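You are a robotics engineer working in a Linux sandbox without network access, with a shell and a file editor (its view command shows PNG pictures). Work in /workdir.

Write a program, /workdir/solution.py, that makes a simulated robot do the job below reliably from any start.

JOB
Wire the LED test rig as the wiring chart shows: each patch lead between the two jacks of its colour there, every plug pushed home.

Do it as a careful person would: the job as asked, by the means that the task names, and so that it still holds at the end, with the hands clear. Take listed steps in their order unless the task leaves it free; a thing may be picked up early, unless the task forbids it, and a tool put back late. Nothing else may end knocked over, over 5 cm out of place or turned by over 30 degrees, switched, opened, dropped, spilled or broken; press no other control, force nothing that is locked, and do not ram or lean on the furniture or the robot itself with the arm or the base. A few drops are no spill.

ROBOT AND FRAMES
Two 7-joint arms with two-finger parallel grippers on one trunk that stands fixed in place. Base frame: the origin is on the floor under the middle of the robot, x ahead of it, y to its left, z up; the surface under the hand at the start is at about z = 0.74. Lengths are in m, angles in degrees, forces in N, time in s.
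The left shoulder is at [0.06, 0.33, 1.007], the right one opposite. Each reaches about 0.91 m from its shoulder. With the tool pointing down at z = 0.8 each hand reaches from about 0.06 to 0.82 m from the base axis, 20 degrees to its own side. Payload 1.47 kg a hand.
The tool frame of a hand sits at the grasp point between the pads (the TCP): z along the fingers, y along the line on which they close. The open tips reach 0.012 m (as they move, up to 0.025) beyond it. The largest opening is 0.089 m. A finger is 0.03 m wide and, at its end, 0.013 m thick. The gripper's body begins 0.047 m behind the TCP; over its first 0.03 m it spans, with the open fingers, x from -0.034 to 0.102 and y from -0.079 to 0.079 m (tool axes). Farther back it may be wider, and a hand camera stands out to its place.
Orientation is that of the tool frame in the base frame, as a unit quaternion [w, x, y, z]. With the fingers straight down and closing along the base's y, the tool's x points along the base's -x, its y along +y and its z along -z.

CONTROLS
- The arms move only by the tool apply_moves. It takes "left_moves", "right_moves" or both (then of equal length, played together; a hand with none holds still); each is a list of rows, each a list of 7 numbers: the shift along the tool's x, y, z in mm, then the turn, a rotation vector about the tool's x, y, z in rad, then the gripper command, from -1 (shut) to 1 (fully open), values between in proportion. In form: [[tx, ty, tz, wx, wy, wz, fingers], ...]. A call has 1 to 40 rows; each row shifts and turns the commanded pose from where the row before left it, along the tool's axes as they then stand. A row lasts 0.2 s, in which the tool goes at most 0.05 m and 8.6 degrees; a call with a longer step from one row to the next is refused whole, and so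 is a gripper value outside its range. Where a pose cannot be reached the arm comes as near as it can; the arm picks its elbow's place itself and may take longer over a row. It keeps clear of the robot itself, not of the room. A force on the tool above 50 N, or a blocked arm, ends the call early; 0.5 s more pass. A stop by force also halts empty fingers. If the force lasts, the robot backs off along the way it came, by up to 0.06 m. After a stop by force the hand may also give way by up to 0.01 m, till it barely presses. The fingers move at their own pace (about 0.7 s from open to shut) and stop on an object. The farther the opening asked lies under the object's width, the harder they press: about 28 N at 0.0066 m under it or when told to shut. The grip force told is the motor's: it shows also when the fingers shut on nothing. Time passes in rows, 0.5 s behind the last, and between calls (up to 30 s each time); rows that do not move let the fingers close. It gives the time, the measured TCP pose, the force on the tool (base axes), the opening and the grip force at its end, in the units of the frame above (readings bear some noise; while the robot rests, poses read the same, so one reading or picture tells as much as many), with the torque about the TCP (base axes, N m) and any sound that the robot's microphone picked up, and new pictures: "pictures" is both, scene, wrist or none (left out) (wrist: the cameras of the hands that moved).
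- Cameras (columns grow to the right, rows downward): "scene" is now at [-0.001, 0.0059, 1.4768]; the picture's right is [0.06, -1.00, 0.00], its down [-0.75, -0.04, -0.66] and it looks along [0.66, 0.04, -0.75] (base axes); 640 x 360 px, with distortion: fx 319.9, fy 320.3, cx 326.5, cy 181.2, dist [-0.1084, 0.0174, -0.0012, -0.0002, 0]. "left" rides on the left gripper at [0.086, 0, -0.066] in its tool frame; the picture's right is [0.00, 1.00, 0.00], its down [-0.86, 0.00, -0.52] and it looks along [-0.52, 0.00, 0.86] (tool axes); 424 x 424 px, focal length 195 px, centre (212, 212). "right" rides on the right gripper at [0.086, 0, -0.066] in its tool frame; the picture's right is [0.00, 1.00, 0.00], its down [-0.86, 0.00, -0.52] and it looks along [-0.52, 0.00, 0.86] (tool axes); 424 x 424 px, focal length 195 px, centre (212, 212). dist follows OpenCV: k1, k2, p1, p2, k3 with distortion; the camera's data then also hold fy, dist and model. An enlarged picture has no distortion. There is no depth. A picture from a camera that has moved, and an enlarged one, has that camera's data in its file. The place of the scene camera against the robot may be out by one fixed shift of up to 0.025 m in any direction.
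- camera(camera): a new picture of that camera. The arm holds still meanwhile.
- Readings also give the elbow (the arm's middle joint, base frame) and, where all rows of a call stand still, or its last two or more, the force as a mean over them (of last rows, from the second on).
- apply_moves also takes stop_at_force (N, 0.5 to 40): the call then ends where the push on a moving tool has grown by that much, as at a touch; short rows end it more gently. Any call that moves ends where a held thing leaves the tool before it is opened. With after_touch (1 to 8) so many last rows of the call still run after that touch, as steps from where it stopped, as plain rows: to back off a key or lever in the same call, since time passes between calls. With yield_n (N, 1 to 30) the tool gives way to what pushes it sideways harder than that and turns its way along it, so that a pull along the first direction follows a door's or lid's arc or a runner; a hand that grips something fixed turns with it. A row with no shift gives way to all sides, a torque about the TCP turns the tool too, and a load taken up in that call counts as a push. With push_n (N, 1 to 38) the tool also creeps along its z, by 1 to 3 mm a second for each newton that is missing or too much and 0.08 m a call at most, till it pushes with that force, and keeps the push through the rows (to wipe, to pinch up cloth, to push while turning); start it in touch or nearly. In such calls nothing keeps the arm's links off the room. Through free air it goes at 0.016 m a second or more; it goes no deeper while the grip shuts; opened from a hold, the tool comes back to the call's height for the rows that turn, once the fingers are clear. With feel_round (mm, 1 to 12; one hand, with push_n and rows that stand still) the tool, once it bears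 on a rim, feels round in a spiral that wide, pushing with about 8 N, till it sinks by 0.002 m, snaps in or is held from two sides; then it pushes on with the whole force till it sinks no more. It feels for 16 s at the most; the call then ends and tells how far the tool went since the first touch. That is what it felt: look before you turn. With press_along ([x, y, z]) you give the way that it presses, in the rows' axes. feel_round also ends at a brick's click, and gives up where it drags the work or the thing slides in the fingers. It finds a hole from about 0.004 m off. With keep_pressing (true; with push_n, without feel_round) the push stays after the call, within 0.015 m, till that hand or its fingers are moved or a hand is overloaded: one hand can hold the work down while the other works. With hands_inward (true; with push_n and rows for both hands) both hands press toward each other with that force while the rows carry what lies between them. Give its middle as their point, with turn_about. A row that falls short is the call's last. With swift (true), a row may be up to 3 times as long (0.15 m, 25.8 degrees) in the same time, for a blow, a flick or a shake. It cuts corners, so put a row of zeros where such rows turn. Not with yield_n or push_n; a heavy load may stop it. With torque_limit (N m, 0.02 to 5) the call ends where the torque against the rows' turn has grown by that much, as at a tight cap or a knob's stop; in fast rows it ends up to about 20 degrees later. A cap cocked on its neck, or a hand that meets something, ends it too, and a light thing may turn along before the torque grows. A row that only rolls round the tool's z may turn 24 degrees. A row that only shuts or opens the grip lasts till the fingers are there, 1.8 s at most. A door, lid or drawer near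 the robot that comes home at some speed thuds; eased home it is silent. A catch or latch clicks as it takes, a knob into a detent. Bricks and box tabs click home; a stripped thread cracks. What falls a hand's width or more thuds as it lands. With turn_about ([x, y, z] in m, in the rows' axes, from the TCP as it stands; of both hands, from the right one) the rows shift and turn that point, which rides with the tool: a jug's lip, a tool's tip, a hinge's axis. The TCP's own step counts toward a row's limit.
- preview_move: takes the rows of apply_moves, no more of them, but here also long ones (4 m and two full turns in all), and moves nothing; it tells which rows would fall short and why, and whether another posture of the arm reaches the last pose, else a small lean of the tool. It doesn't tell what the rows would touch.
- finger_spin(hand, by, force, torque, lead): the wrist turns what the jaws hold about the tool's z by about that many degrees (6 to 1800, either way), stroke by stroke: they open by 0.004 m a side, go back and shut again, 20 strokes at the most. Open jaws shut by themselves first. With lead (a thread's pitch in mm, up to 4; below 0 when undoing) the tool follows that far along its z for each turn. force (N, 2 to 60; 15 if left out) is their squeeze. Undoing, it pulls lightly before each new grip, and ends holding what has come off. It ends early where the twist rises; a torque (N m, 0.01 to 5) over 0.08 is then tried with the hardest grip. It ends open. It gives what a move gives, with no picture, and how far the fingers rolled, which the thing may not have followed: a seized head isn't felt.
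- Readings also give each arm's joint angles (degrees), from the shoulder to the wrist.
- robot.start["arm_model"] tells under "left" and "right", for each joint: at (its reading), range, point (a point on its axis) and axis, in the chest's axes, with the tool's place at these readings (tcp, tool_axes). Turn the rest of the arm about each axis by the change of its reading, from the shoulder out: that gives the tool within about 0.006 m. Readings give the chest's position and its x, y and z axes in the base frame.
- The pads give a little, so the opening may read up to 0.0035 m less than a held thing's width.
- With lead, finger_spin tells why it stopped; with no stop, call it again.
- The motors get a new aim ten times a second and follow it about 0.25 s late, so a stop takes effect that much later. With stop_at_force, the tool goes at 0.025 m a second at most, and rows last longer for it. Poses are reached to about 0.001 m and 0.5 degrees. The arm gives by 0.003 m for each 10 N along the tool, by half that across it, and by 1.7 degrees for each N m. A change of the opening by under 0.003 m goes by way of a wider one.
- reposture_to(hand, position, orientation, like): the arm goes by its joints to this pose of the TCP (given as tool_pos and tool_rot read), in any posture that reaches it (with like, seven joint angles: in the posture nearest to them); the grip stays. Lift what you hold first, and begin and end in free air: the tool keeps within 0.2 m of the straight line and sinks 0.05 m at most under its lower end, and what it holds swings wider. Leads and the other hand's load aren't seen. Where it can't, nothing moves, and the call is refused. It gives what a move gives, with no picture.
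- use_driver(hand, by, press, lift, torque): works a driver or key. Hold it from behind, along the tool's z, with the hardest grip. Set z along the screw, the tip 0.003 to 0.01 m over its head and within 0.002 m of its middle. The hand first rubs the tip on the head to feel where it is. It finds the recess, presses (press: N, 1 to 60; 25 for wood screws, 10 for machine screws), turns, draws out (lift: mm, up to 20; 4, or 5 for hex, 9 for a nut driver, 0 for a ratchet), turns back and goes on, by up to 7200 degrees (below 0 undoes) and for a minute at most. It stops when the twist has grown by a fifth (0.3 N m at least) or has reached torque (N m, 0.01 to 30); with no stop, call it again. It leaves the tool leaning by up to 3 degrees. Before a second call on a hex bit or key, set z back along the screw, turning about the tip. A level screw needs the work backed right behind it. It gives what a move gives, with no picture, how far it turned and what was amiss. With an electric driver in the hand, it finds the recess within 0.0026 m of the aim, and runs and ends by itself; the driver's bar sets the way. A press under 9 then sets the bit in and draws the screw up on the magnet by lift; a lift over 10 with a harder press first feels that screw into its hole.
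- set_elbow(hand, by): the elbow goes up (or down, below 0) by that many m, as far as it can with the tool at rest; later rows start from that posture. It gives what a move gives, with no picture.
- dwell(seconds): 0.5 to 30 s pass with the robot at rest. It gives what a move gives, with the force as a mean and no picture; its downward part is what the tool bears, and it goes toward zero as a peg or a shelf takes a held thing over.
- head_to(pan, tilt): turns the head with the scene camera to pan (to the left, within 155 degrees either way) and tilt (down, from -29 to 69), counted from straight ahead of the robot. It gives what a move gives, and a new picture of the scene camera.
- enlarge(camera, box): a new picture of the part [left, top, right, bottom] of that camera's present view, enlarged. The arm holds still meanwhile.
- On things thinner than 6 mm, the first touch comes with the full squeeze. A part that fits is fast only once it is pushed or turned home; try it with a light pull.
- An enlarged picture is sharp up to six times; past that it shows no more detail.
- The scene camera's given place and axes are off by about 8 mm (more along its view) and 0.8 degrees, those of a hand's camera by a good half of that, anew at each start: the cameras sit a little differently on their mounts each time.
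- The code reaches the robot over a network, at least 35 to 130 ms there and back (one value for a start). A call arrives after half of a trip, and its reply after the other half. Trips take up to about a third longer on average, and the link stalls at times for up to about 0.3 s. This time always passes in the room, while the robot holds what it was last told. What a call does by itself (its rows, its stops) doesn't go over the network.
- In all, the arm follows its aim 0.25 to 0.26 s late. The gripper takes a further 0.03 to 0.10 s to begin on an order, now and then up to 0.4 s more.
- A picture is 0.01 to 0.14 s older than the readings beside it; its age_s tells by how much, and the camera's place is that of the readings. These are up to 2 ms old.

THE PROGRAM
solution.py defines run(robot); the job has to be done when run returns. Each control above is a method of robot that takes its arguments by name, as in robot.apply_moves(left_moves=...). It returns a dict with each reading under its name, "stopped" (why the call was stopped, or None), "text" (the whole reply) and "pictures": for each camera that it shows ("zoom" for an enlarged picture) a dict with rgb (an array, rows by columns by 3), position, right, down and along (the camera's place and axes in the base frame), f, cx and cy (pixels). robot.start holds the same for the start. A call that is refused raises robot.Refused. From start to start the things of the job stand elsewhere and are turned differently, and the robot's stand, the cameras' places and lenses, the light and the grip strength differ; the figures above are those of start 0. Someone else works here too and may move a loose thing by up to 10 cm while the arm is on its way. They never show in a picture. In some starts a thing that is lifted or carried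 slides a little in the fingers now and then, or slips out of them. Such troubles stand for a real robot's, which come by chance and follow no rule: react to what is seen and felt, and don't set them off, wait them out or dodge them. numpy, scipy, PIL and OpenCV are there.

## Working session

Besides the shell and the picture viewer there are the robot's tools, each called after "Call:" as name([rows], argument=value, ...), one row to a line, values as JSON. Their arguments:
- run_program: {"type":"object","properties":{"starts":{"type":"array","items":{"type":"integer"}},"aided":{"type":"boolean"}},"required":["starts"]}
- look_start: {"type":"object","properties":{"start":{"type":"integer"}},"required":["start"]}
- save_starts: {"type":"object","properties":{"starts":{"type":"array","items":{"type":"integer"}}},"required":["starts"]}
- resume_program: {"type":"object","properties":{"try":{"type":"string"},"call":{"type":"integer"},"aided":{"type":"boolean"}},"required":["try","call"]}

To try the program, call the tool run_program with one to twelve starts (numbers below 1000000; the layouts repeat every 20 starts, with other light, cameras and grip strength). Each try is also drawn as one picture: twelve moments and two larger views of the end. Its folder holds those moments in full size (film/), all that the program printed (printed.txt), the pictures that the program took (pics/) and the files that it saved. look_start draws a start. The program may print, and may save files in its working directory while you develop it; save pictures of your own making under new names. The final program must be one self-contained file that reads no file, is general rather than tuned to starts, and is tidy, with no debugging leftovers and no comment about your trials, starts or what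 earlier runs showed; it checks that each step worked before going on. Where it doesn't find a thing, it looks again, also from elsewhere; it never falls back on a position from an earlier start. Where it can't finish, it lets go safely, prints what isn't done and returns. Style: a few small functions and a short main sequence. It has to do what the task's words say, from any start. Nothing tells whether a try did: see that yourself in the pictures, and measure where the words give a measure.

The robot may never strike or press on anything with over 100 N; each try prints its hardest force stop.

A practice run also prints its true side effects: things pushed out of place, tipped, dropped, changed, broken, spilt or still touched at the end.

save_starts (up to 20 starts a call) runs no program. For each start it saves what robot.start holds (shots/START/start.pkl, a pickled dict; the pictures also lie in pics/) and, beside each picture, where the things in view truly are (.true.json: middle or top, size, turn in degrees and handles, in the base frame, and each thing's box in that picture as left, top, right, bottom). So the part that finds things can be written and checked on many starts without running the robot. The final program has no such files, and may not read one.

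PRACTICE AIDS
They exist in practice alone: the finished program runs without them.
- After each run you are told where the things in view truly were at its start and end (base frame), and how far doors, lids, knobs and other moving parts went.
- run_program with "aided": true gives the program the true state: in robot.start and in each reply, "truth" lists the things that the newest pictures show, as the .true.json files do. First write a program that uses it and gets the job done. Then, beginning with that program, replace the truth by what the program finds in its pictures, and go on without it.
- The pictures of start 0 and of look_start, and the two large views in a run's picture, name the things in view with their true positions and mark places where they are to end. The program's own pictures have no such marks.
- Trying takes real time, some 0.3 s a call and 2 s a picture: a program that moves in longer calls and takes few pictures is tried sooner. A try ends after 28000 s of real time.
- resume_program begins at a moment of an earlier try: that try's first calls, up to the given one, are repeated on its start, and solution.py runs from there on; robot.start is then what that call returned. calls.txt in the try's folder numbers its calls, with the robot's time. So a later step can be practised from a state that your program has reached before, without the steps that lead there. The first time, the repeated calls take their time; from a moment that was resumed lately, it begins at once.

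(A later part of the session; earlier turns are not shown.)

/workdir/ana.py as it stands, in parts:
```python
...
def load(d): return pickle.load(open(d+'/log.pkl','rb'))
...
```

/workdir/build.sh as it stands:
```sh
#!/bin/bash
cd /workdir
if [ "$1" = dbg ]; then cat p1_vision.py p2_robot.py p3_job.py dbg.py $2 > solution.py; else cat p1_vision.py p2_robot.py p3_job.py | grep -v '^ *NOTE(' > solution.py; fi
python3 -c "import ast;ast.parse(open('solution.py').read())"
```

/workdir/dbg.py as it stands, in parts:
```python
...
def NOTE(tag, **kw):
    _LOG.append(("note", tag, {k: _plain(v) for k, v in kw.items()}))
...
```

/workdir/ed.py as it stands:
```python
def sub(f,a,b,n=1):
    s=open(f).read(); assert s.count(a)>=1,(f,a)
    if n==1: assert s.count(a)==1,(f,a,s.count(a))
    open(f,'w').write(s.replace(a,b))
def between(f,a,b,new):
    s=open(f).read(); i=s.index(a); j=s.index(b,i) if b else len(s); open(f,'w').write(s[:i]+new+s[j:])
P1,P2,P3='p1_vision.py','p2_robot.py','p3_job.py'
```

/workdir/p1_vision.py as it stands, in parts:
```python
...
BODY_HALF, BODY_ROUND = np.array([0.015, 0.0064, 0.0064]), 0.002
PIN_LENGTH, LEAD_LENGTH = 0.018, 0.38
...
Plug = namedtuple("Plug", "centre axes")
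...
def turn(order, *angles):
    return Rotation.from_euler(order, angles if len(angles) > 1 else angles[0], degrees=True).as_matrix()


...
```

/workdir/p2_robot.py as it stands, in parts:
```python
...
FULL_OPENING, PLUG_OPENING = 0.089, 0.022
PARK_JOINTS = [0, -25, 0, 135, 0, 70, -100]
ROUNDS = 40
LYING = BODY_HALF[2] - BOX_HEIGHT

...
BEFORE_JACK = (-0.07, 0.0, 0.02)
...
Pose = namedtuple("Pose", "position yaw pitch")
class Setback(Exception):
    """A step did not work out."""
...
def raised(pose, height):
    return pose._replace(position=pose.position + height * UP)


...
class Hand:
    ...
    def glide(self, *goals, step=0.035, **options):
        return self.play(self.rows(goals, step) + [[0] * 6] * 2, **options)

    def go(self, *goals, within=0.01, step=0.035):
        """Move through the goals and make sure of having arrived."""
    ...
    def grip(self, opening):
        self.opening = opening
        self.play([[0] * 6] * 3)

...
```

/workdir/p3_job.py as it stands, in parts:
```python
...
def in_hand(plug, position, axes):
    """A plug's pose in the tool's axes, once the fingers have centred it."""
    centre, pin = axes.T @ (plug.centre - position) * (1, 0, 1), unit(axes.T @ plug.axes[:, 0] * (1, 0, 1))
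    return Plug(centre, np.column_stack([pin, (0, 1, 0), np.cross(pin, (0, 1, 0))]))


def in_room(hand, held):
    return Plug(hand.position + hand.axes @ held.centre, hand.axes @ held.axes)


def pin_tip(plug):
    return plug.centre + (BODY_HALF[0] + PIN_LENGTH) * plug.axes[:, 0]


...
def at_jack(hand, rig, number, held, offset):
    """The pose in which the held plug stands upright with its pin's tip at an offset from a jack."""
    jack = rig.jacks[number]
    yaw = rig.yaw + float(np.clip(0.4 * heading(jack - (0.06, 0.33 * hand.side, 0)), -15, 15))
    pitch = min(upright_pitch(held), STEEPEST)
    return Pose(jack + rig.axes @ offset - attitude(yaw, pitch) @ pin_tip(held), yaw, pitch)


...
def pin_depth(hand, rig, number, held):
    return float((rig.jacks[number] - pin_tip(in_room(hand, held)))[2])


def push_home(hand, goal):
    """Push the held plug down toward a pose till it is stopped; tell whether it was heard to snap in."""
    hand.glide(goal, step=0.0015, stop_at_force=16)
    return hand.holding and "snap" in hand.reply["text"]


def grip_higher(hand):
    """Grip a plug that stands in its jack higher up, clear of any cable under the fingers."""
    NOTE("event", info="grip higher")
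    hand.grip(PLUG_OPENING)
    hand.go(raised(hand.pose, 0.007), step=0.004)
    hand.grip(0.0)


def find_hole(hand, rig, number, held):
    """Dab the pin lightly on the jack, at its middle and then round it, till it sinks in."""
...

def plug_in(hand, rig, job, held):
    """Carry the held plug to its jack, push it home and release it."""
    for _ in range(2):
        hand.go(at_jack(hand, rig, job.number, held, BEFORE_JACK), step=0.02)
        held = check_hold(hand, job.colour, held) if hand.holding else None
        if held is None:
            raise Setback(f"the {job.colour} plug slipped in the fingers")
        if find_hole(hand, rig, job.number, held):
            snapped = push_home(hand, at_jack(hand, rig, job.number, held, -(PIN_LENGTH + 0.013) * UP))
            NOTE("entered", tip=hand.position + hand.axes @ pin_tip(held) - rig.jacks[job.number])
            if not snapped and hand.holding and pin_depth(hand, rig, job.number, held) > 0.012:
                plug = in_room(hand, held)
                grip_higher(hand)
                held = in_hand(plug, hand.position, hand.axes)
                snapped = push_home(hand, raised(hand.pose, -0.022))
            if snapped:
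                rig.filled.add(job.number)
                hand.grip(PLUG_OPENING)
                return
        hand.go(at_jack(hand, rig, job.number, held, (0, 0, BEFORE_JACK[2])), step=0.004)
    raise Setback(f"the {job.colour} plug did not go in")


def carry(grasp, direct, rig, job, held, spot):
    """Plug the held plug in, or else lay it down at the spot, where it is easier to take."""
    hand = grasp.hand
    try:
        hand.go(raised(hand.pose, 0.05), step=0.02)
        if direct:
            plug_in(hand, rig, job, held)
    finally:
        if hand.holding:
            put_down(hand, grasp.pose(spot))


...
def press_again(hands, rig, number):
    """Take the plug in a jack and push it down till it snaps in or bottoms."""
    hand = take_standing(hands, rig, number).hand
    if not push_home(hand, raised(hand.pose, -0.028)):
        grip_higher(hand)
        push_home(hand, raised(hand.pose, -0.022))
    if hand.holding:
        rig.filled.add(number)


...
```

View /workdir/viz/m.png

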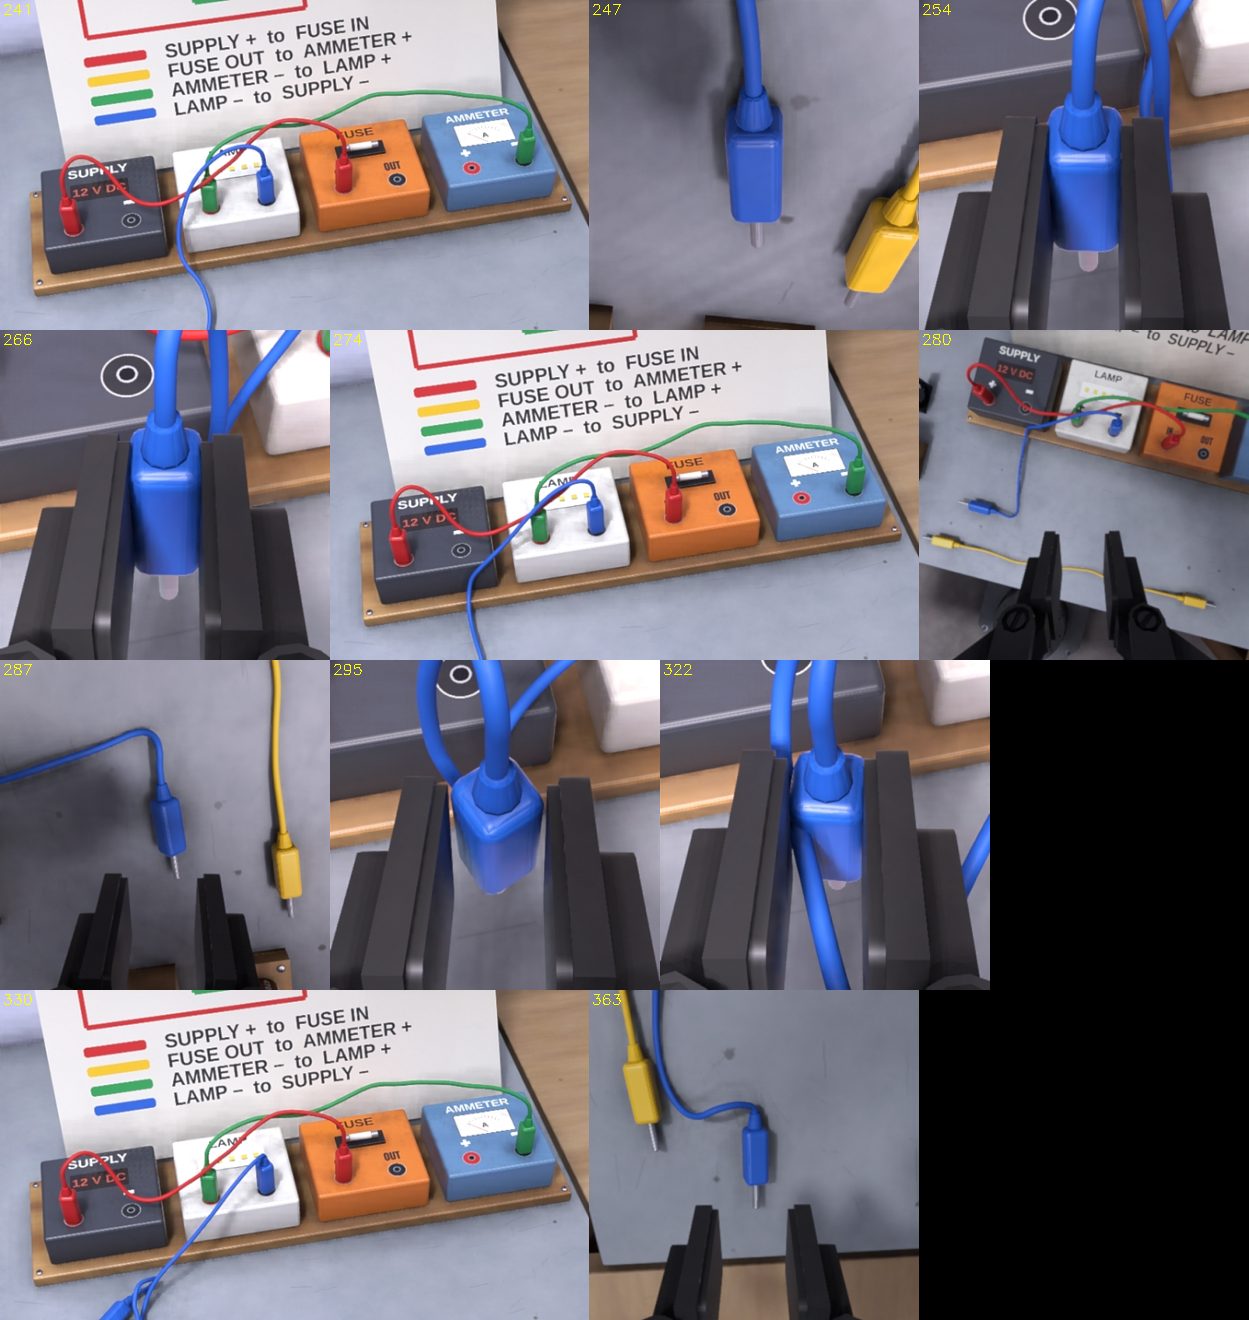

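```bash
cd /workdir && cat > e6.py <<'EOF'
from ed import *
between(P3,'def push_home(','def grip_higher(','''def push_home(hand, force):
    """Push the held plug straight down till that force stops it; tell whether it was heard to snap in."""
    hand.glide(raised(hand.pose, -0.027), step=0.0015, stop_at_force=force)
    NOTE("push", info=(force, "snap" in hand.reply["text"], bool(hand.reply["stopped"])))
    return hand.holding and "snap" in hand.reply["text"]


''')
between(P3,'def plug_in(','def carry(','''def seat(hand, rig, number, held):
    """Push the plug home: lightly, then firmly, then from a higher grip. Return whether it is, and its hold."""
    if push_home(hand, LIGHT_PUSH):
        return True, held
    NOTE("event", info=("firm", round(1000 * pin_depth(hand, rig, number, held), 1)))
    if hand.holding and pin_depth(hand, rig, number, held) > 0.007 and push_home(hand, FIRM_PUSH):
        return True, held
    if not hand.holding or pin_depth(hand, rig, number, held) < 0.012:
        return False, held
    plug = in_room(hand, held)
    grip_higher(hand)
    held = in_hand(plug, hand.position, hand.axes)
    return push_home(hand, FIRM_PUSH), held


def plug_in(hand, rig, job, held):
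    """Carry the held plug to its jack, push it home and release it."""
    for _ in range(2):
        hand.go(at_jack(hand, rig, job.number, held, BEFORE_JACK), step=0.02)
        held = check_hold(hand, job.colour, held) if hand.holding else None
        if held is None:
            raise Setback(f"the {job.colour} plug slipped in the fingers")
        if find_hole(hand, rig, job.number, held):
            home, held = seat(hand, rig, job.number, held)
            NOTE("entered", tip=hand.position + hand.axes @ pin_tip(held) - rig.jacks[job.number])
            if home:
                rig.filled.add(job.number)
                hand.grip(PLUG_OPENING)
                return
        hand.go(raised(hand.pose, BEFORE_JACK[2] + pin_depth(hand, rig, job.number, held)), step=0.004)
    raise Setback(f"the {job.colour} plug did not go in")


''')
sub(P3,'''    if not push_home(hand, raised(hand.pose, -0.028)):
        grip_higher(hand)
        push_home(hand, raised(hand.pose, -0.022))
''','''    if not push_home(hand, FIRM_PUSH):
        grip_higher(hand)
        push_home(hand, FIRM_PUSH)
''')
sub(P2,'ROUNDS = 40\n','LIGHT_PUSH, FIRM_PUSH = 16, 28\nROUNDS = 40\n')
EOF
python3 e6.py; cat > inj3.py <<'EOF'


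# ---- in-hand errors and diagonal grips (development only)
_G = {"n": 0}
_check_hold, _seat, _run3 = check_hold, seat, run
def check_hold(hand, colour, held):
    held = _check_hold(hand, colour, held)
    _G["n"] += 1
    if held is None or _G["n"] % 4 == 0:
        return held
    dz, tilt = _G["rng"].choice([-1, 1]) * _G["rng"].uniform(0.0015, 0.0032), _G["rng"].uniform(-4, 4)
    NOTE("inject", info=("err", round(dz * 1000, 1), round(tilt, 1)))
    axes = held.axes @ turn("y", tilt)
    tip = pin_tip(held) + dz * held.axes[:, 2]
    return Plug(tip - (BODY_HALF[0] + PIN_LENGTH) * axes[:, 0], axes)
def seat(hand, rig, number, held):
    if _G["n"] % 4 == 0 and number in (7, 0, 1, 6, 5, 3):
        hand.glide(raised(hand.pose, -0.006), step=0.0015)
        plug, pose = in_room(hand, held), hand.pose
        hand.grip(0.03)
        a = -45.0 * hand.side
        hand.go(Pose(plug.centre + turn("z", a) @ (pose.position - plug.centre), pose.yaw + a, pose.pitch), within=0.0006)
        hand.grip(0.0)
        NOTE("inject", info=("diagonal", hand.width))
    return _seat(hand, rig, number, held)
def run(robot):
    _G["rng"] = np.random.default_rng(int(abs(robot.start["pictures"]["scene"]["f"]) * 1000))
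    _run3(robot)
EOF
./build.sh dbg inj3.py; cat > pushes.py <<'EOF'
import sys,numpy as np
from ana import load
for d in sys.argv[1:]:
    line=''; print('==',d); last=None
    for e in load(d):
        if e[0]=='apply_moves': last=e
        if e[0]!='note': continue
        k=e[2]
        if e[1]=='job': line+='\n'+str(k['info'][1])+':'; col=k['info'][0]
        elif e[1]=='inject': line+=' '+str(tuple(x if isinstance(x,str) else float(x) for x in k['info'])).replace(' ','').replace("'",'')
        elif e[1]=='refit': line+=f" R{k['info'][1]:.0f}"
        elif e[1]=='dab': line+=' d(%.1f,%.1f,%.1f)'%tuple(k['tip']*1000)
        elif e[1]=='push':
            h='left' if 'left_moves' in last[1] else 'right'; P=np.array(last[2][h+'_tool_pos'])
            z=[(round(t['centre'][2]*1000),t.get('tilt')) for t in last[2].get('truth',[]) if t['name']==col+' banana plug' and np.linalg.norm(t['centre']-P)<0.05]
            line+=f" P{k['info'][0]}{'+' if k['info'][1] else '-'}{'' if k['info'][2] else 'ran'}{z[0] if z else ''}".replace(', ',',')
        elif e[1]=='setback': line+=' !'+k['info'][-22:]
        elif e[1]=='event' and k['info']=='grip higher': line+=' GH'
    print(line.strip())
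EOF
```

```text
(no output)
```

Call:
run_program(starts=[40,42,43,44], aided=true)

```text
start 40: the program ran to its end; ended at 1523 s after 813 calls; force stops 0; side effects: none; picture: runs/027_start40/film.png
truly, at the start (base frame, m): red patch lead middle [0.592, 0.003, 0.743]; red banana plug middle [0.594, 0.195, 0.746], turned -82.0 degrees; red banana plug middle [0.59, -0.19, 0.746], turned -80.0 degrees; yellow patch lead middle [0.503, -0.027, 0.743]; yellow banana plug middle [0.508, 0.166, 0.746], turned -108.0 degrees; yellow banana plug middle [0.498, -0.219, 0.746], turned -81.0 degrees; green patch lead middle [0.632, -0.003, 0.743]; green banana plug middle [0.628, 0.19, 0.746], turned -75.0 degrees; green banana plug middle [0.636, -0.195, 0.746], turned -72.0 degrees; blue patch lead middle [0.558, -0.019, 0.743]; blue banana plug middle [0.558, 0.173, 0.746], turned -109.0 degrees; blue banana plug middle [0.556, -0.212, 0.746], turned -77.0 degrees; smoothing capacitor middle [0.515, 0.276, 0.765], turned -90.0 degrees; heat sink middle [0.595, 0.28, 0.791], turned -90.0 degrees; smoothing capacitor middle [0.515, 0.33, 0.765], turned -90.0 degrees; fuse carrier middle [0.595, 0.333, 0.765], turned -90.0 degrees
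truly, at the end (base frame, m): red patch lead middle [0.728, 0.051, 0.864]; red banana plug middle [0.696, 0.163, 0.795], turned -6.0 degrees; red banana plug middle [0.696, -0.069, 0.796], turned 178.0 degrees; yellow patch lead middle [0.653, -0.185, 0.797]; yellow banana plug middle [0.55, -0.232, 0.749], turned 19.0 degrees; yellow banana plug middle [0.696, -0.117, 0.795], turned -14.0 degrees; green patch lead middle [0.706, -0.092, 0.858]; green banana plug middle [0.696, 0.047, 0.795], turned -10.0 degrees; green banana plug middle [0.696, -0.233, 0.796], turned -126.0 degrees; blue patch lead middle [0.749, 0.067, 0.86]; blue banana plug middle [0.696, 0.115, 0.795], turned -7.0 degrees; blue banana plug middle [0.696, -0.001, 0.795], turned -169.0 degrees; yellow duster middle [0.449, -0.441, 0.761]; square rectifier middle [0.515, 0.384, 0.755], turned -90.0 degrees; smoothing capacitor middle [0.515, 0.33, 0.765], turned -90.0 degrees; smoothing capacitor middle [0.515, 0.276, 0.765], turned -90.0 degrees
Trying again: the left hand did not get where it was sent.
Trying again: the yellow plug was not where it had been seen.
Trying again: the yellow plug was not where it had been seen.
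Trying again: the right hand did not get where it was sent.
Trying again: the yellow plug was not where it had been seen.
Trying again: the yellow plug was not where it had been seen.
Trying again: the yellow plug was not where it had been seen.
Trying again: the yellow plug was not where it had been seen.
Trying again: the right hand did not get where it was sent.
Trying again: the yellow plug was not where it had been seen.
Trying again: the yellow plug was not where it had been seen.
Trying again: the yellow plug was not where it had been seen.
Trying again: the right hand did not get where it was sent.
Trying again: the yellow plug was not where it had been seen.
Trying again: the yellow plug was not where it had been seen.
Trying again: the yellow plug was not where it had been seen.
Trying again: the yellow plug was not where it had been seen.
Trying again: the yellow plug was not where it had been seen.
Trying again: the yellow plug was not where it had been seen.
Trying again: the yellow plug was not where it had been seen.
Trying again: the yellow plug was not where it had been seen.
Trying again: the yellow plug was not where it had been seen.
Trying again: the yellow plug was not where it had been seen.
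Trying again: the yellow plug was not where it had been seen.
Trying again: the right hand did not get where it was sent.
Trying again: the yellow plug was not where it had been seen.
Trying again: the yellow plug was not where it had been seen.
Not fully plugged in: yellow.

start 42: the program ran to its end; ended at 2241 s after 1188 calls; force stops 0; side effects: psu sink tipped; psu sink was pushed out of place; picture: runs/027_start42/film.png
truly, at the start (base frame, m): red patch lead middle [0.483, -0.125, 0.743]; red banana plug middle [0.482, 0.067, 0.746], turned -81.0 degrees; red banana plug middle [0.483, -0.318, 0.746], turned -79.0 degrees; yellow patch lead middle [0.39, -0.144, 0.743]; yellow banana plug middle [0.383, 0.049, 0.746], turned -104.0 degrees; yellow banana plug middle [0.397, -0.336, 0.746], turned -77.0 degrees; green patch lead middle [0.536, -0.124, 0.743]; green banana plug middle [0.528, 0.068, 0.746], turned -74.0 degrees; green banana plug middle [0.543, -0.317, 0.746], turned -71.0 degrees; blue patch lead middle [0.44, -0.102, 0.743]; blue banana plug middle [0.426, 0.09, 0.746], turned -105.0 degrees; blue banana plug middle [0.453, -0.294, 0.746], turned -73.0 degrees; heat sink middle [0.495, 0.18, 0.791], turned -90.0 degrees; smoothing capacitor middle [0.415, 0.176, 0.765], turned -90.0 degrees; smoothing capacitor middle [0.415, 0.23, 0.765], turned -90.0 degrees; fuse carrier middle [0.495, 0.233, 0.765], turned -90.0 degrees
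truly, at the end (base frame, m): red patch lead middle [0.625, -0.05, 0.864]; red banana plug middle [0.596, 0.063, 0.796], turned 104.0 degrees; red banana plug middle [0.596, -0.169, 0.796], turned -174.0 degrees; yellow patch lead middle [0.583, -0.272, 0.878]; yellow banana plug middle [0.596, -0.217, 0.795], turned 165.0 degrees; yellow banana plug middle [0.596, -0.285, 0.795], turned 91.0 degrees; green patch lead middle [0.615, -0.19, 0.832]; green banana plug middle [0.596, -0.053, 0.798], turned -23.0 degrees; green banana plug middle [0.596, -0.333, 0.796], turned -176.0 degrees; blue patch lead middle [0.614, -0.016, 0.844]; blue banana plug middle [0.596, 0.015, 0.801], turned 164.0 degrees; blue banana plug middle [0.596, -0.101, 0.795], turned -28.0 degrees; yellow duster middle [0.349, -0.541, 0.761]; supply chassis middle [0.48, 0.475, 0.774], turned -90.0 degrees; cube relay middle [0.495, 0.284, 0.78], turned -89.0 degrees; square rectifier middle [0.415, 0.284, 0.755], turned -90.0 degrees
Trying again: the red plug slipped in the fingers.
Trying again: the red plug was not where it had been seen.
Trying again: the red plug was not where it had been seen.
Trying again: the right hand was stopped on its way.
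Trying again: the left hand did not get where it was sent.
Trying again: the left hand did not get where it was sent.
Trying again: the left hand did not get where it was sent.
Trying again: the left hand did not get where it was sent.
Trying again: the yellow plug did not go in.
Trying again: the right hand was stopped on its way.
Trying again: the left hand did not get where it was sent.
Trying again: the left hand did not get where it was sent.
Trying again: the left hand did not get where it was sent.
Trying again: the blue plug slipped in the fingers.
Trying again: the left hand did not get where it was sent.
Trying again: a grasp was not found.
Trying again: a grasp was not found.
Trying again: a grasp was not found.
Trying again: a grasp was not found.
Trying again: a plug was no longer in its jack.
Trying again: a grasp was not found.
Trying again: a grasp was not found.
Not fully plugged in: blue.

start 43: the program ran to its end; ended at 1222 s after 652 calls; force stops 1, the hardest at 50 N; side effects: psu sink tipped; psu sink was pushed out of place; picture: runs/027_start43/film.png
truly, at the start (base frame, m): red patch lead middle [0.532, 0.037, 0.743]; red banana plug middle [0.527, 0.229, 0.746], turned -79.0 degrees; red banana plug middle [0.537, -0.156, 0.746], turned -78.0 degrees; yellow patch lead middle [0.443, 0.019, 0.743]; yellow banana plug middle [0.441, 0.211, 0.746], turned -106.0 degrees; yellow banana plug middle [0.444, -0.174, 0.746], turned -79.0 degrees; green patch lead middle [0.59, 0.026, 0.743]; green banana plug middle [0.595, 0.219, 0.746], turned -78.0 degrees; green banana plug middle [0.585, -0.166, 0.746], turned -74.0 degrees; blue patch lead middle [0.486, 0.014, 0.743]; blue banana plug middle [0.474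, 0.207, 0.746], turned -105.0 degrees; blue banana plug middle [0.498, -0.178, 0.746], turned -73.0 degrees; heat sink middle [0.545, 0.33, 0.791], turned -90.0 degrees; smoothing capacitor middle [0.465, 0.326, 0.765], turned -90.0 degrees; smoothing capacitor middle [0.465, 0.38, 0.765], turned -90.0 degrees; fuse carrier middle [0.545, 0.383, 0.765], turned -90.0 degrees
truly, at the end (base frame, m): red patch lead middle [0.682, 0.105, 0.841]; red banana plug middle [0.646, 0.213, 0.795], turned -4.0 degrees; red banana plug middle [0.646, -0.019, 0.796], turned -169.0 degrees; yellow patch lead middle [0.626, -0.114, 0.792]; yellow banana plug middle [0.646, -0.135, 0.795], turned -27.0 degrees; yellow banana plug middle [0.646, -0.067, 0.795], turned 10.0 degrees; green patch lead middle [0.666, -0.051, 0.831]; green banana plug middle [0.646, 0.097, 0.795], turned -13.0 degrees; green banana plug middle [0.646, -0.183, 0.795], turned -173.0 degrees; blue patch lead middle [0.681, 0.132, 0.848]; blue banana plug middle [0.646, 0.165, 0.795], turned -5.0 degrees; blue banana plug middle [0.646, 0.049, 0.795], turned -166.0 degrees; yellow duster middle [0.398, -0.391, 0.761]; smoothing capacitor middle [0.465, 0.38, 0.765], turned -90.0 degrees; square rectifier middle [0.465, 0.434, 0.755], turned -90.0 degrees; smoothing capacitor middle [0.465, 0.326, 0.765], turned -90.0 degrees
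Trying again: the right hand was stopped on its way.
Trying again: the yellow plug was not where it had been seen.
Trying again: the right hand did not get where it was sent.
Trying again: the left hand did not get where it was sent.
All four leads are plugged in.

start 44: the program ran to its end; ended at 1224 s after 669 calls; force stops 0; side effects: psu sink tipped; psu sink was pushed out of place; picture: runs/027_start44/film.png
truly, at the start (base frame, m): red patch lead middle [0.477, -0.092, 0.743]; red banana plug middle [0.476, 0.101, 0.746], turned -81.0 degrees; red banana plug middle [0.477, -0.284, 0.746], turned -79.0 degrees; yellow patch lead middle [0.389, -0.036, 0.743]; yellow banana plug middle [0.402, 0.156, 0.746], turned -111.0 degrees; yellow banana plug middle [0.375, -0.228, 0.746], turned -83.0 degrees; green patch lead middle [0.528, -0.032, 0.743]; green banana plug middle [0.529, 0.161, 0.746], turned -77.0 degrees; green banana plug middle [0.527, -0.224, 0.746], turned -73.0 degrees; blue patch lead middle [0.444, -0.085, 0.743]; blue banana plug middle [0.444, 0.108, 0.746], turned -105.0 degrees; blue banana plug middle [0.444, -0.277, 0.746], turned -81.0 degrees; heat sink middle [0.495, 0.23, 0.791], turned -90.0 degrees; smoothing capacitor middle [0.415, 0.226, 0.765], turned -90.0 degrees; smoothing capacitor middle [0.415, 0.28, 0.765], turned -90.0 degrees; fuse carrier middle [0.495, 0.283, 0.765], turned -90.0 degrees
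truly, at the end (base frame, m): red patch lead middle [0.601, -0.001, 0.845]; red banana plug middle [0.596, 0.113, 0.795], turned -8.0 degrees; red banana plug middle [0.596, -0.119, 0.796], turned 179.0 degrees; yellow patch lead middle [0.586, -0.248, 0.819]; yellow banana plug middle [0.596, -0.167, 0.795], turned -16.0 degrees; yellow banana plug middle [0.596, -0.235, 0.795], turned 141.0 degrees; green patch lead middle [0.615, -0.141, 0.845]; green banana plug middle [0.596, -0.003, 0.795], turned -13.0 degrees; green banana plug middle [0.596, -0.283, 0.795], turned -177.0 degrees; blue patch lead middle [0.618, 0.01, 0.898]; blue banana plug middle [0.596, 0.065, 0.795], turned -10.0 degrees; blue banana plug middle [0.596, -0.051, 0.795], turned -169.0 degrees; yellow duster middle [0.348, -0.49, 0.758]; cube relay middle [0.495, 0.334, 0.78], turned -90.0 degrees; square rectifier middle [0.415, 0.334, 0.755], turned -90.0 degrees; smoothing capacitor middle [0.415, 0.28, 0.765], turned -90.0 degrees
Trying again: the left hand did not get where it was sent.
Trying again: no loose yellow plug was found.
Trying again: no loose yellow plug was found.
All four leads are plugged in.
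```

```bash
cd /workdir && python3 pushes.py runs/027_* | cut -c1-330
```

```text
== runs/027_start40
2: R66 (err,1.5,-0.2) d(-0.1,0.0,-1.0) d(2.4,-0.3,0.1) d(-1.0,-0.0,-5.8) P16+(795,1)
7: R66 (err,1.9,2.8) d(-0.7,0.5,-1.5) d(2.0,-0.5,-0.7) d(-2.0,0.1,-6.0) P16+(795,2)
4: R66 (err,-1.8,3.0) d(0.4,-0.2,-0.9) d(1.9,0.4,-2.2) d(-2.2,0.6,0.1) d(-0.7,2.1,-0.0) d(-0.3,-1.7,0.1) d(4.5,0.3,0.1) d(-3.7,0.7,0.0) R66 d(0.4,-0.3,-5.1) P16+(795,0)
0: R65 (err,1.9,-0.1) d(-0.8,-0.2,-2.0) d(2.2,-0.0,-0.5) d(-1.3,-0.2,-6.2) P16+(795,0)
3: R64 (err,-2.4,2.5) d(-0.3,0.7,0.4) d(2.2,0.3,-6.0) P16+(795,3)
1: R64 (err,3.0,3.0) d(0.7,0.1,-0.0) d(1.9,0.2,-0.0) d(-2.5,0.3,-2.6) d(-0.0,2.2,0.0) d(0.1,-1.5,0.0) d(4.3,0.1,-0.2) d(-2.6,0.4,-6.1) P16+(795,3)
5: R64 d(0.7,-0.1,-5.6) ! get where it was sent
6: !where it had been seen
6: R66 (err,-3.0,-2.3) d(0.4,-0.6,-0.6) d(3.1,0.7,-6.1) P16-(797,3) P28+(795,2)
5: !where it had been seen
5: ! get where it was sent
5: !where it had been seen
6: !where it had been seen
6: !where it had been seen
6: !where it had been seen
5: ! get where it was sent
6: !where it had been seen
6: !where it had been seen
6: !where it had been seen
5: ! get where it was sent
6: !where it had been seen
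6: !where it had been seen
6: !where it had been seen
5: R65 (err,-2.5,-2.4) d(-2.1,0.2,5.3) d(1.5,-0.3,5.1) d(-1.3,0.6,-0.6) d(0.2,1.3,-0.5) d(0.5,-1.6,-0.4) d(4.4,-0.9,-5.6) P16+(795,84)
6: !where it had been seen
6: !where it had been seen
6: !where it had been seen
6: !where it had been seen
6: !where it had been seen
6: !where it had been seen
5: R70 (err,-2.7,1.6) d(2.2,0.7,-1.9) d(3.0,0.4,-5.4) P16+(795,1)
6: !where it had been seen
6: !where it had been seen
6: R70 d(-1.5,0.1,-1.8) d(2.0,0.5,0.5) d(-1.5,0.4,-1.7) d(-0.7,1.0,-0.5) d(-0.5,-1.0,-0.1) d(4.0,2.0,3.4) d(-1.8,0.2,-5.2) ! get where it was sent
6: !where it had been seen
6: !where it had been seen
5: R65 (err,1.6,1.4) d(-0.5,0.3,-2.9) d(-0.3,0.5,-1.9) d(-0.5,0.2,-6.9) P16+(795,2)
== runs/027_start42
2: R67 (err,-2.9,1.9) d(2.8,-0.6,-5.1) P16+(795,1)
7: R66 (err,-2.2,-2.5) d(1.8,0.4,-2.2) d(2.5,0.6,-6.5) P16+(795,2)
4: R66 (err,-2.3,-0.3) d(-0.1,0.2,0.1) d(2.4,0.5,-6.1) P16+(795,0)
0: R68 d(-0.6,-0.5,-7.3) (diagonal,0.0183) P16-(801,6) P28-(805,4) !slipped in the fingers
0: !where it had been seen
0: !where it had been seen
4: R64 (err,3.1,1.8) d(1.3,1.3,1.1) d(1.8,0.0,1.3) d(-2.8,-0.1,0.4) d(-0.4,1.8,1.5) d(-0.3,-2.0,1.5) d(4.2,-0.3,1.3) d(-3.6,-0.3,-0.9) R63 (err,1.9,-1.9) d(-1.3,-0.3,-0.2) d(1.9,0.4,1.6) d(-1.8,-0.2,-6.9) P16+(795,1)
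0: R66 (err,2.9,-2.5) d(-0.2,-0.1,-0.5) d(2.4,0.5,-0.6) d(-1.8,-0.1,-1.7) d(0.6,1.4,-0.2) d(0.2,-2.5,-0.5) d(4.0,0.9,-0.5) d(-3.0,0.0,-6.0) P16+(795,0)
3: R66 d(0.4,0.0,-7.1) (diagonal,0.0138) P16-(801,2) P28-(801,2) GH P28-(801,8) !was stopped on its way
1:
1: R66 (err,-2.2,3.2) d(1.8,-0.8,-8.1) P16+(795,2)
3: ! get where it was sent
3: ! get where it was sent
3: ! get where it was sent
1: R64 (err,3.1,2.3) d(-0.3,-0.6,0.4) d(1.8,-0.1,0.5) d(-1.0,-0.1,0.3) d(0.2,1.6,0.5) d(-0.4,-1.9,0.5) d(4.1,0.3,0.2) d(-3.4,0.3,-7.0) P16+(795,2)
5: R66 (err,2.1,2.0) d(-0.6,0.3,-0.8) d(2.4,0.6,-0.6) d(-2.2,0.5,-2.0) d(-0.9,1.2,-1.6) d(0.3,-2.4,-0.4) d(3.1,0.0,-0.4) d(-2.7,0.8,-2.0) R66 d(-0.0,0.5,-5.6) ! get where it was sent
6: R66 (err,2.9,0.5) d(-0.8,0.2,-1.2) d(1.9,-0.1,-0.4) d(-2.3,0.7,-6.6) P16+(795,1)
5:
5: R53 (err,-3.1,-3.1) d(0.0,0.4,7.1) d(2.7,-0.1,7.1) d(-1.9,1.3,7.1) d(0.2,2.4,6.9) d(0.3,-3.3,6.5) d(4.9,0.5,6.0) d(-2.7,-0.0,5.8) R69 (err,2.1,-2.8) d(0.4,-0.0,7.1) d(2.1,0.1,7.0) d(-2.0,0.2,-0.0) d(-0.7,1.1,5.1) d(0.6,-1.0,5.5) d(4.2,0.1,5.1) d(-3.3,-0.2,6.5) !low plug did not go in
5: R65 d(0.1,0.9,-6.6) (diagonal,0.0001) P16-(803,15) !was stopped on its way
5: R66 (err,-2.7,-3.9) d(-0.0,-1.0,-0.2) d(2.8,-0.1,-5.8) P16+(795,2)
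6: R67 (err,-1.9,2.9) d(1.7,0.5,-2.4) d(2.2,0.7,-7.7) P16+(795,2)
3: ! get where it was sent
3: ! get where it was sent
3: ! get where it was sent
1: R104 !slipped in the fingers
1: R66 d(0.7,0.5,-1.1) d(1.1,0.2,-0.4) d(-0.1,0.4,-1.2) d(0.3,1.1,-5.2) ! get where it was sent
3: !a grasp was not found
1:
3: R64 (err,-1.9,-0.4) d(0.7,0.2,-1.8) d(1.4,0.0,-2.1) d(-1.7,0.2,-0.3) d(0.7,0.7,-1.8) d(1.0,-2.5,-0.1) d(3.4,-0.3,-0.1) d(-3.4,0.6,-0.2) R65 (err,-2.7,-1.4) d(1.7,0.5,-1.7) d(1.7,0.3,-5.9) P16+(795,0)
1: !a grasp was not found
1: !a grasp was not found
1: !a grasp was not found ! no longer in its jack
3: !a grasp was not found
3: !a grasp was not found
== runs/027_start43
2: R66 (err,1.8,-2.6) d(0.8,-0.6,-1.0) d(2.0,-0.5,-0.8) d(-1.7,-0.1,-2.9) d(-0.6,1.5,-1.4) d(0.4,-1.7,-0.8) d(4.0,0.5,-0.9) d(-2.1,0.1,-6.4) P16+(795,3)
7: R66 (err,3.0,1.2) d(0.5,-0.2,-1.1) d(1.6,0.1,-1.2) d(-2.7,0.1,-1.9) d(-0.7,1.7,-0.8) d(-0.0,-1.7,-1.0) d(2.9,0.5,-1.2) d(-3.7,0.5,-6.3) P16+(795,1)
4: R65 (err,2.6,3.8) d(1.0,-0.2,-1.0) d(2.7,0.6,-0.9) d(-0.5,-0.6,-0.8) d(1.1,1.4,-0.9) d(-0.0,-1.8,-0.8) d(4.5,1.1,-0.8) d(-3.3,-0.3,-6.9) P16+(795,2)
0: R66 d(0.7,-0.3,-1.3) d(2.2,0.8,-0.2) d(-0.5,-0.5,-5.9) (diagonal,0.0184) P16+(795,1)
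3: R65 (err,2.7,-0.0) d(0.4,-0.6,-0.4) d(2.7,0.1,-0.8) d(-2.7,-0.5,-6.1) P16+(795,0)
1: R66 (err,-2.0,-1.4) d(1.9,-0.3,-6.8) P16+(795,2)
5: R65 (err,-1.6,1.3) d(1.1,-0.0,-7.3) P16+(795,1)
6: R65 d(-0.1,0.9,-2.7) d(2.7,1.2,-0.9) d(-0.6,0.7,-5.7) !was stopped on its way
6: !where it had been seen
6: ! get where it was sent
6: R71 (err,2.2,0.5) d(-0.0,0.8,-0.3) d(2.1,-0.2,-0.2) d(-1.6,-0.1,-0.3) d(0.0,2.3,-0.3) d(0.5,-1.2,-0.2) d(4.0,-0.3,-0.4) d(-4.3,0.0,-0.3) R64 (err,-2.1,-0.0) d(0.3,2.0,-5.8) P16+(795,2)
5: R66 (err,2.8,-0.1) d(1.0,-0.2,-1.3) d(3.1,-0.5,-1.4) d(-2.0,-0.1,-2.2) d(0.0,1.5,-1.4) d(0.5,-2.1,-1.3) d(3.5,-0.1,-1.5) d(-3.1,-0.0,-2.8) R66 d(-0.4,0.3,-6.2) ! get where it was sent
5:
5: R65 (err,1.9,2.8) d(-0.4,-0.1,-1.5) d(2.9,0.1,-1.2) d(-2.1,-0.0,-3.6) P16+(795,2)
== runs/027_start44
2: R65 (err,2.5,3.1) d(-1.6,-0.3,-1.5) d(1.9,-0.3,-0.6) d(-2.1,0.0,-1.8) d(-0.3,0.6,-0.6) d(0.1,-2.2,-0.6) d(5.3,-1.1,-0.8) d(-2.7,0.3,-6.2) P16+(795,3)
7: R65 (err,1.6,2.5) d(-0.7,-0.2,-1.1) d(1.7,-0.6,-0.2) d(-1.6,0.3,-7.4) P16+(795,2)
4: R66 (err,2.4,3.9) d(-0.8,0.7,-0.6) d(2.7,-0.0,-0.6) d(-2.5,-0.0,-2.0) d(1.2,1.7,-0.7) d(0.7,-2.3,-0.3) d(5.7,-0.2,-0.6) d(-2.8,-0.2,-8.1) P16-(796,3) P28+(795,3)
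0: R65 d(-0.3,-1.0,-6.5) (diagonal,0.0183) P16+(795,1)
3: R66 (err,-2.5,-1.5) d(2.1,0.4,-5.7) P16+(795,2)
1: R65 (err,-2.1,0.2) d(0.0,0.8,-0.1) d(2.0,-0.6,-1.2) d(-1.4,0.3,1.6) d(-0.7,0.8,1.5) d(2.2,-1.1,-0.9) d(3.4,-0.4,0.3) d(-3.0,0.6,1.3) R66 (err,-2.8,-0.3) d(1.9,-1.1,-4.2) P16+(795,0)
5: R68 d(0.3,0.0,-5.9) ! get where it was sent
6: R68 (err,-2.9,1.6) d(2.2,0.2,0.6) d(3.2,0.2,-4.1) P16+(795,3)
5: ! yellow plug was found ! yellow plug was found
5:
5:
6:
5:
5: R64 (err,2.7,1.7) d(1.0,-1.7,-0.3) d(1.1,-1.3,-0.2) d(-2.0,0.7,-2.4) d(-2.0,1.3,-3.0) d(0.3,-1.3,-0.2) d(4.2,1.3,-0.4) d(-2.3,0.3,-1.7) R64 (err,-2.1,-3.6) d(2.0,-0.2,-5.8) P16+(795,2)
6: R67 d(0.1,0.2,-5.3) (diagonal,0.0187) P16-(800,2) P28-(800,3) R67 (err,2.7,0.9) d(0.3,-0.7,1.0) d(3.1,0.2,0.8) d(-2.3,-0.7,-5.2) P16-(800,5) P28-(799,6) GH P28+(795,1)
```

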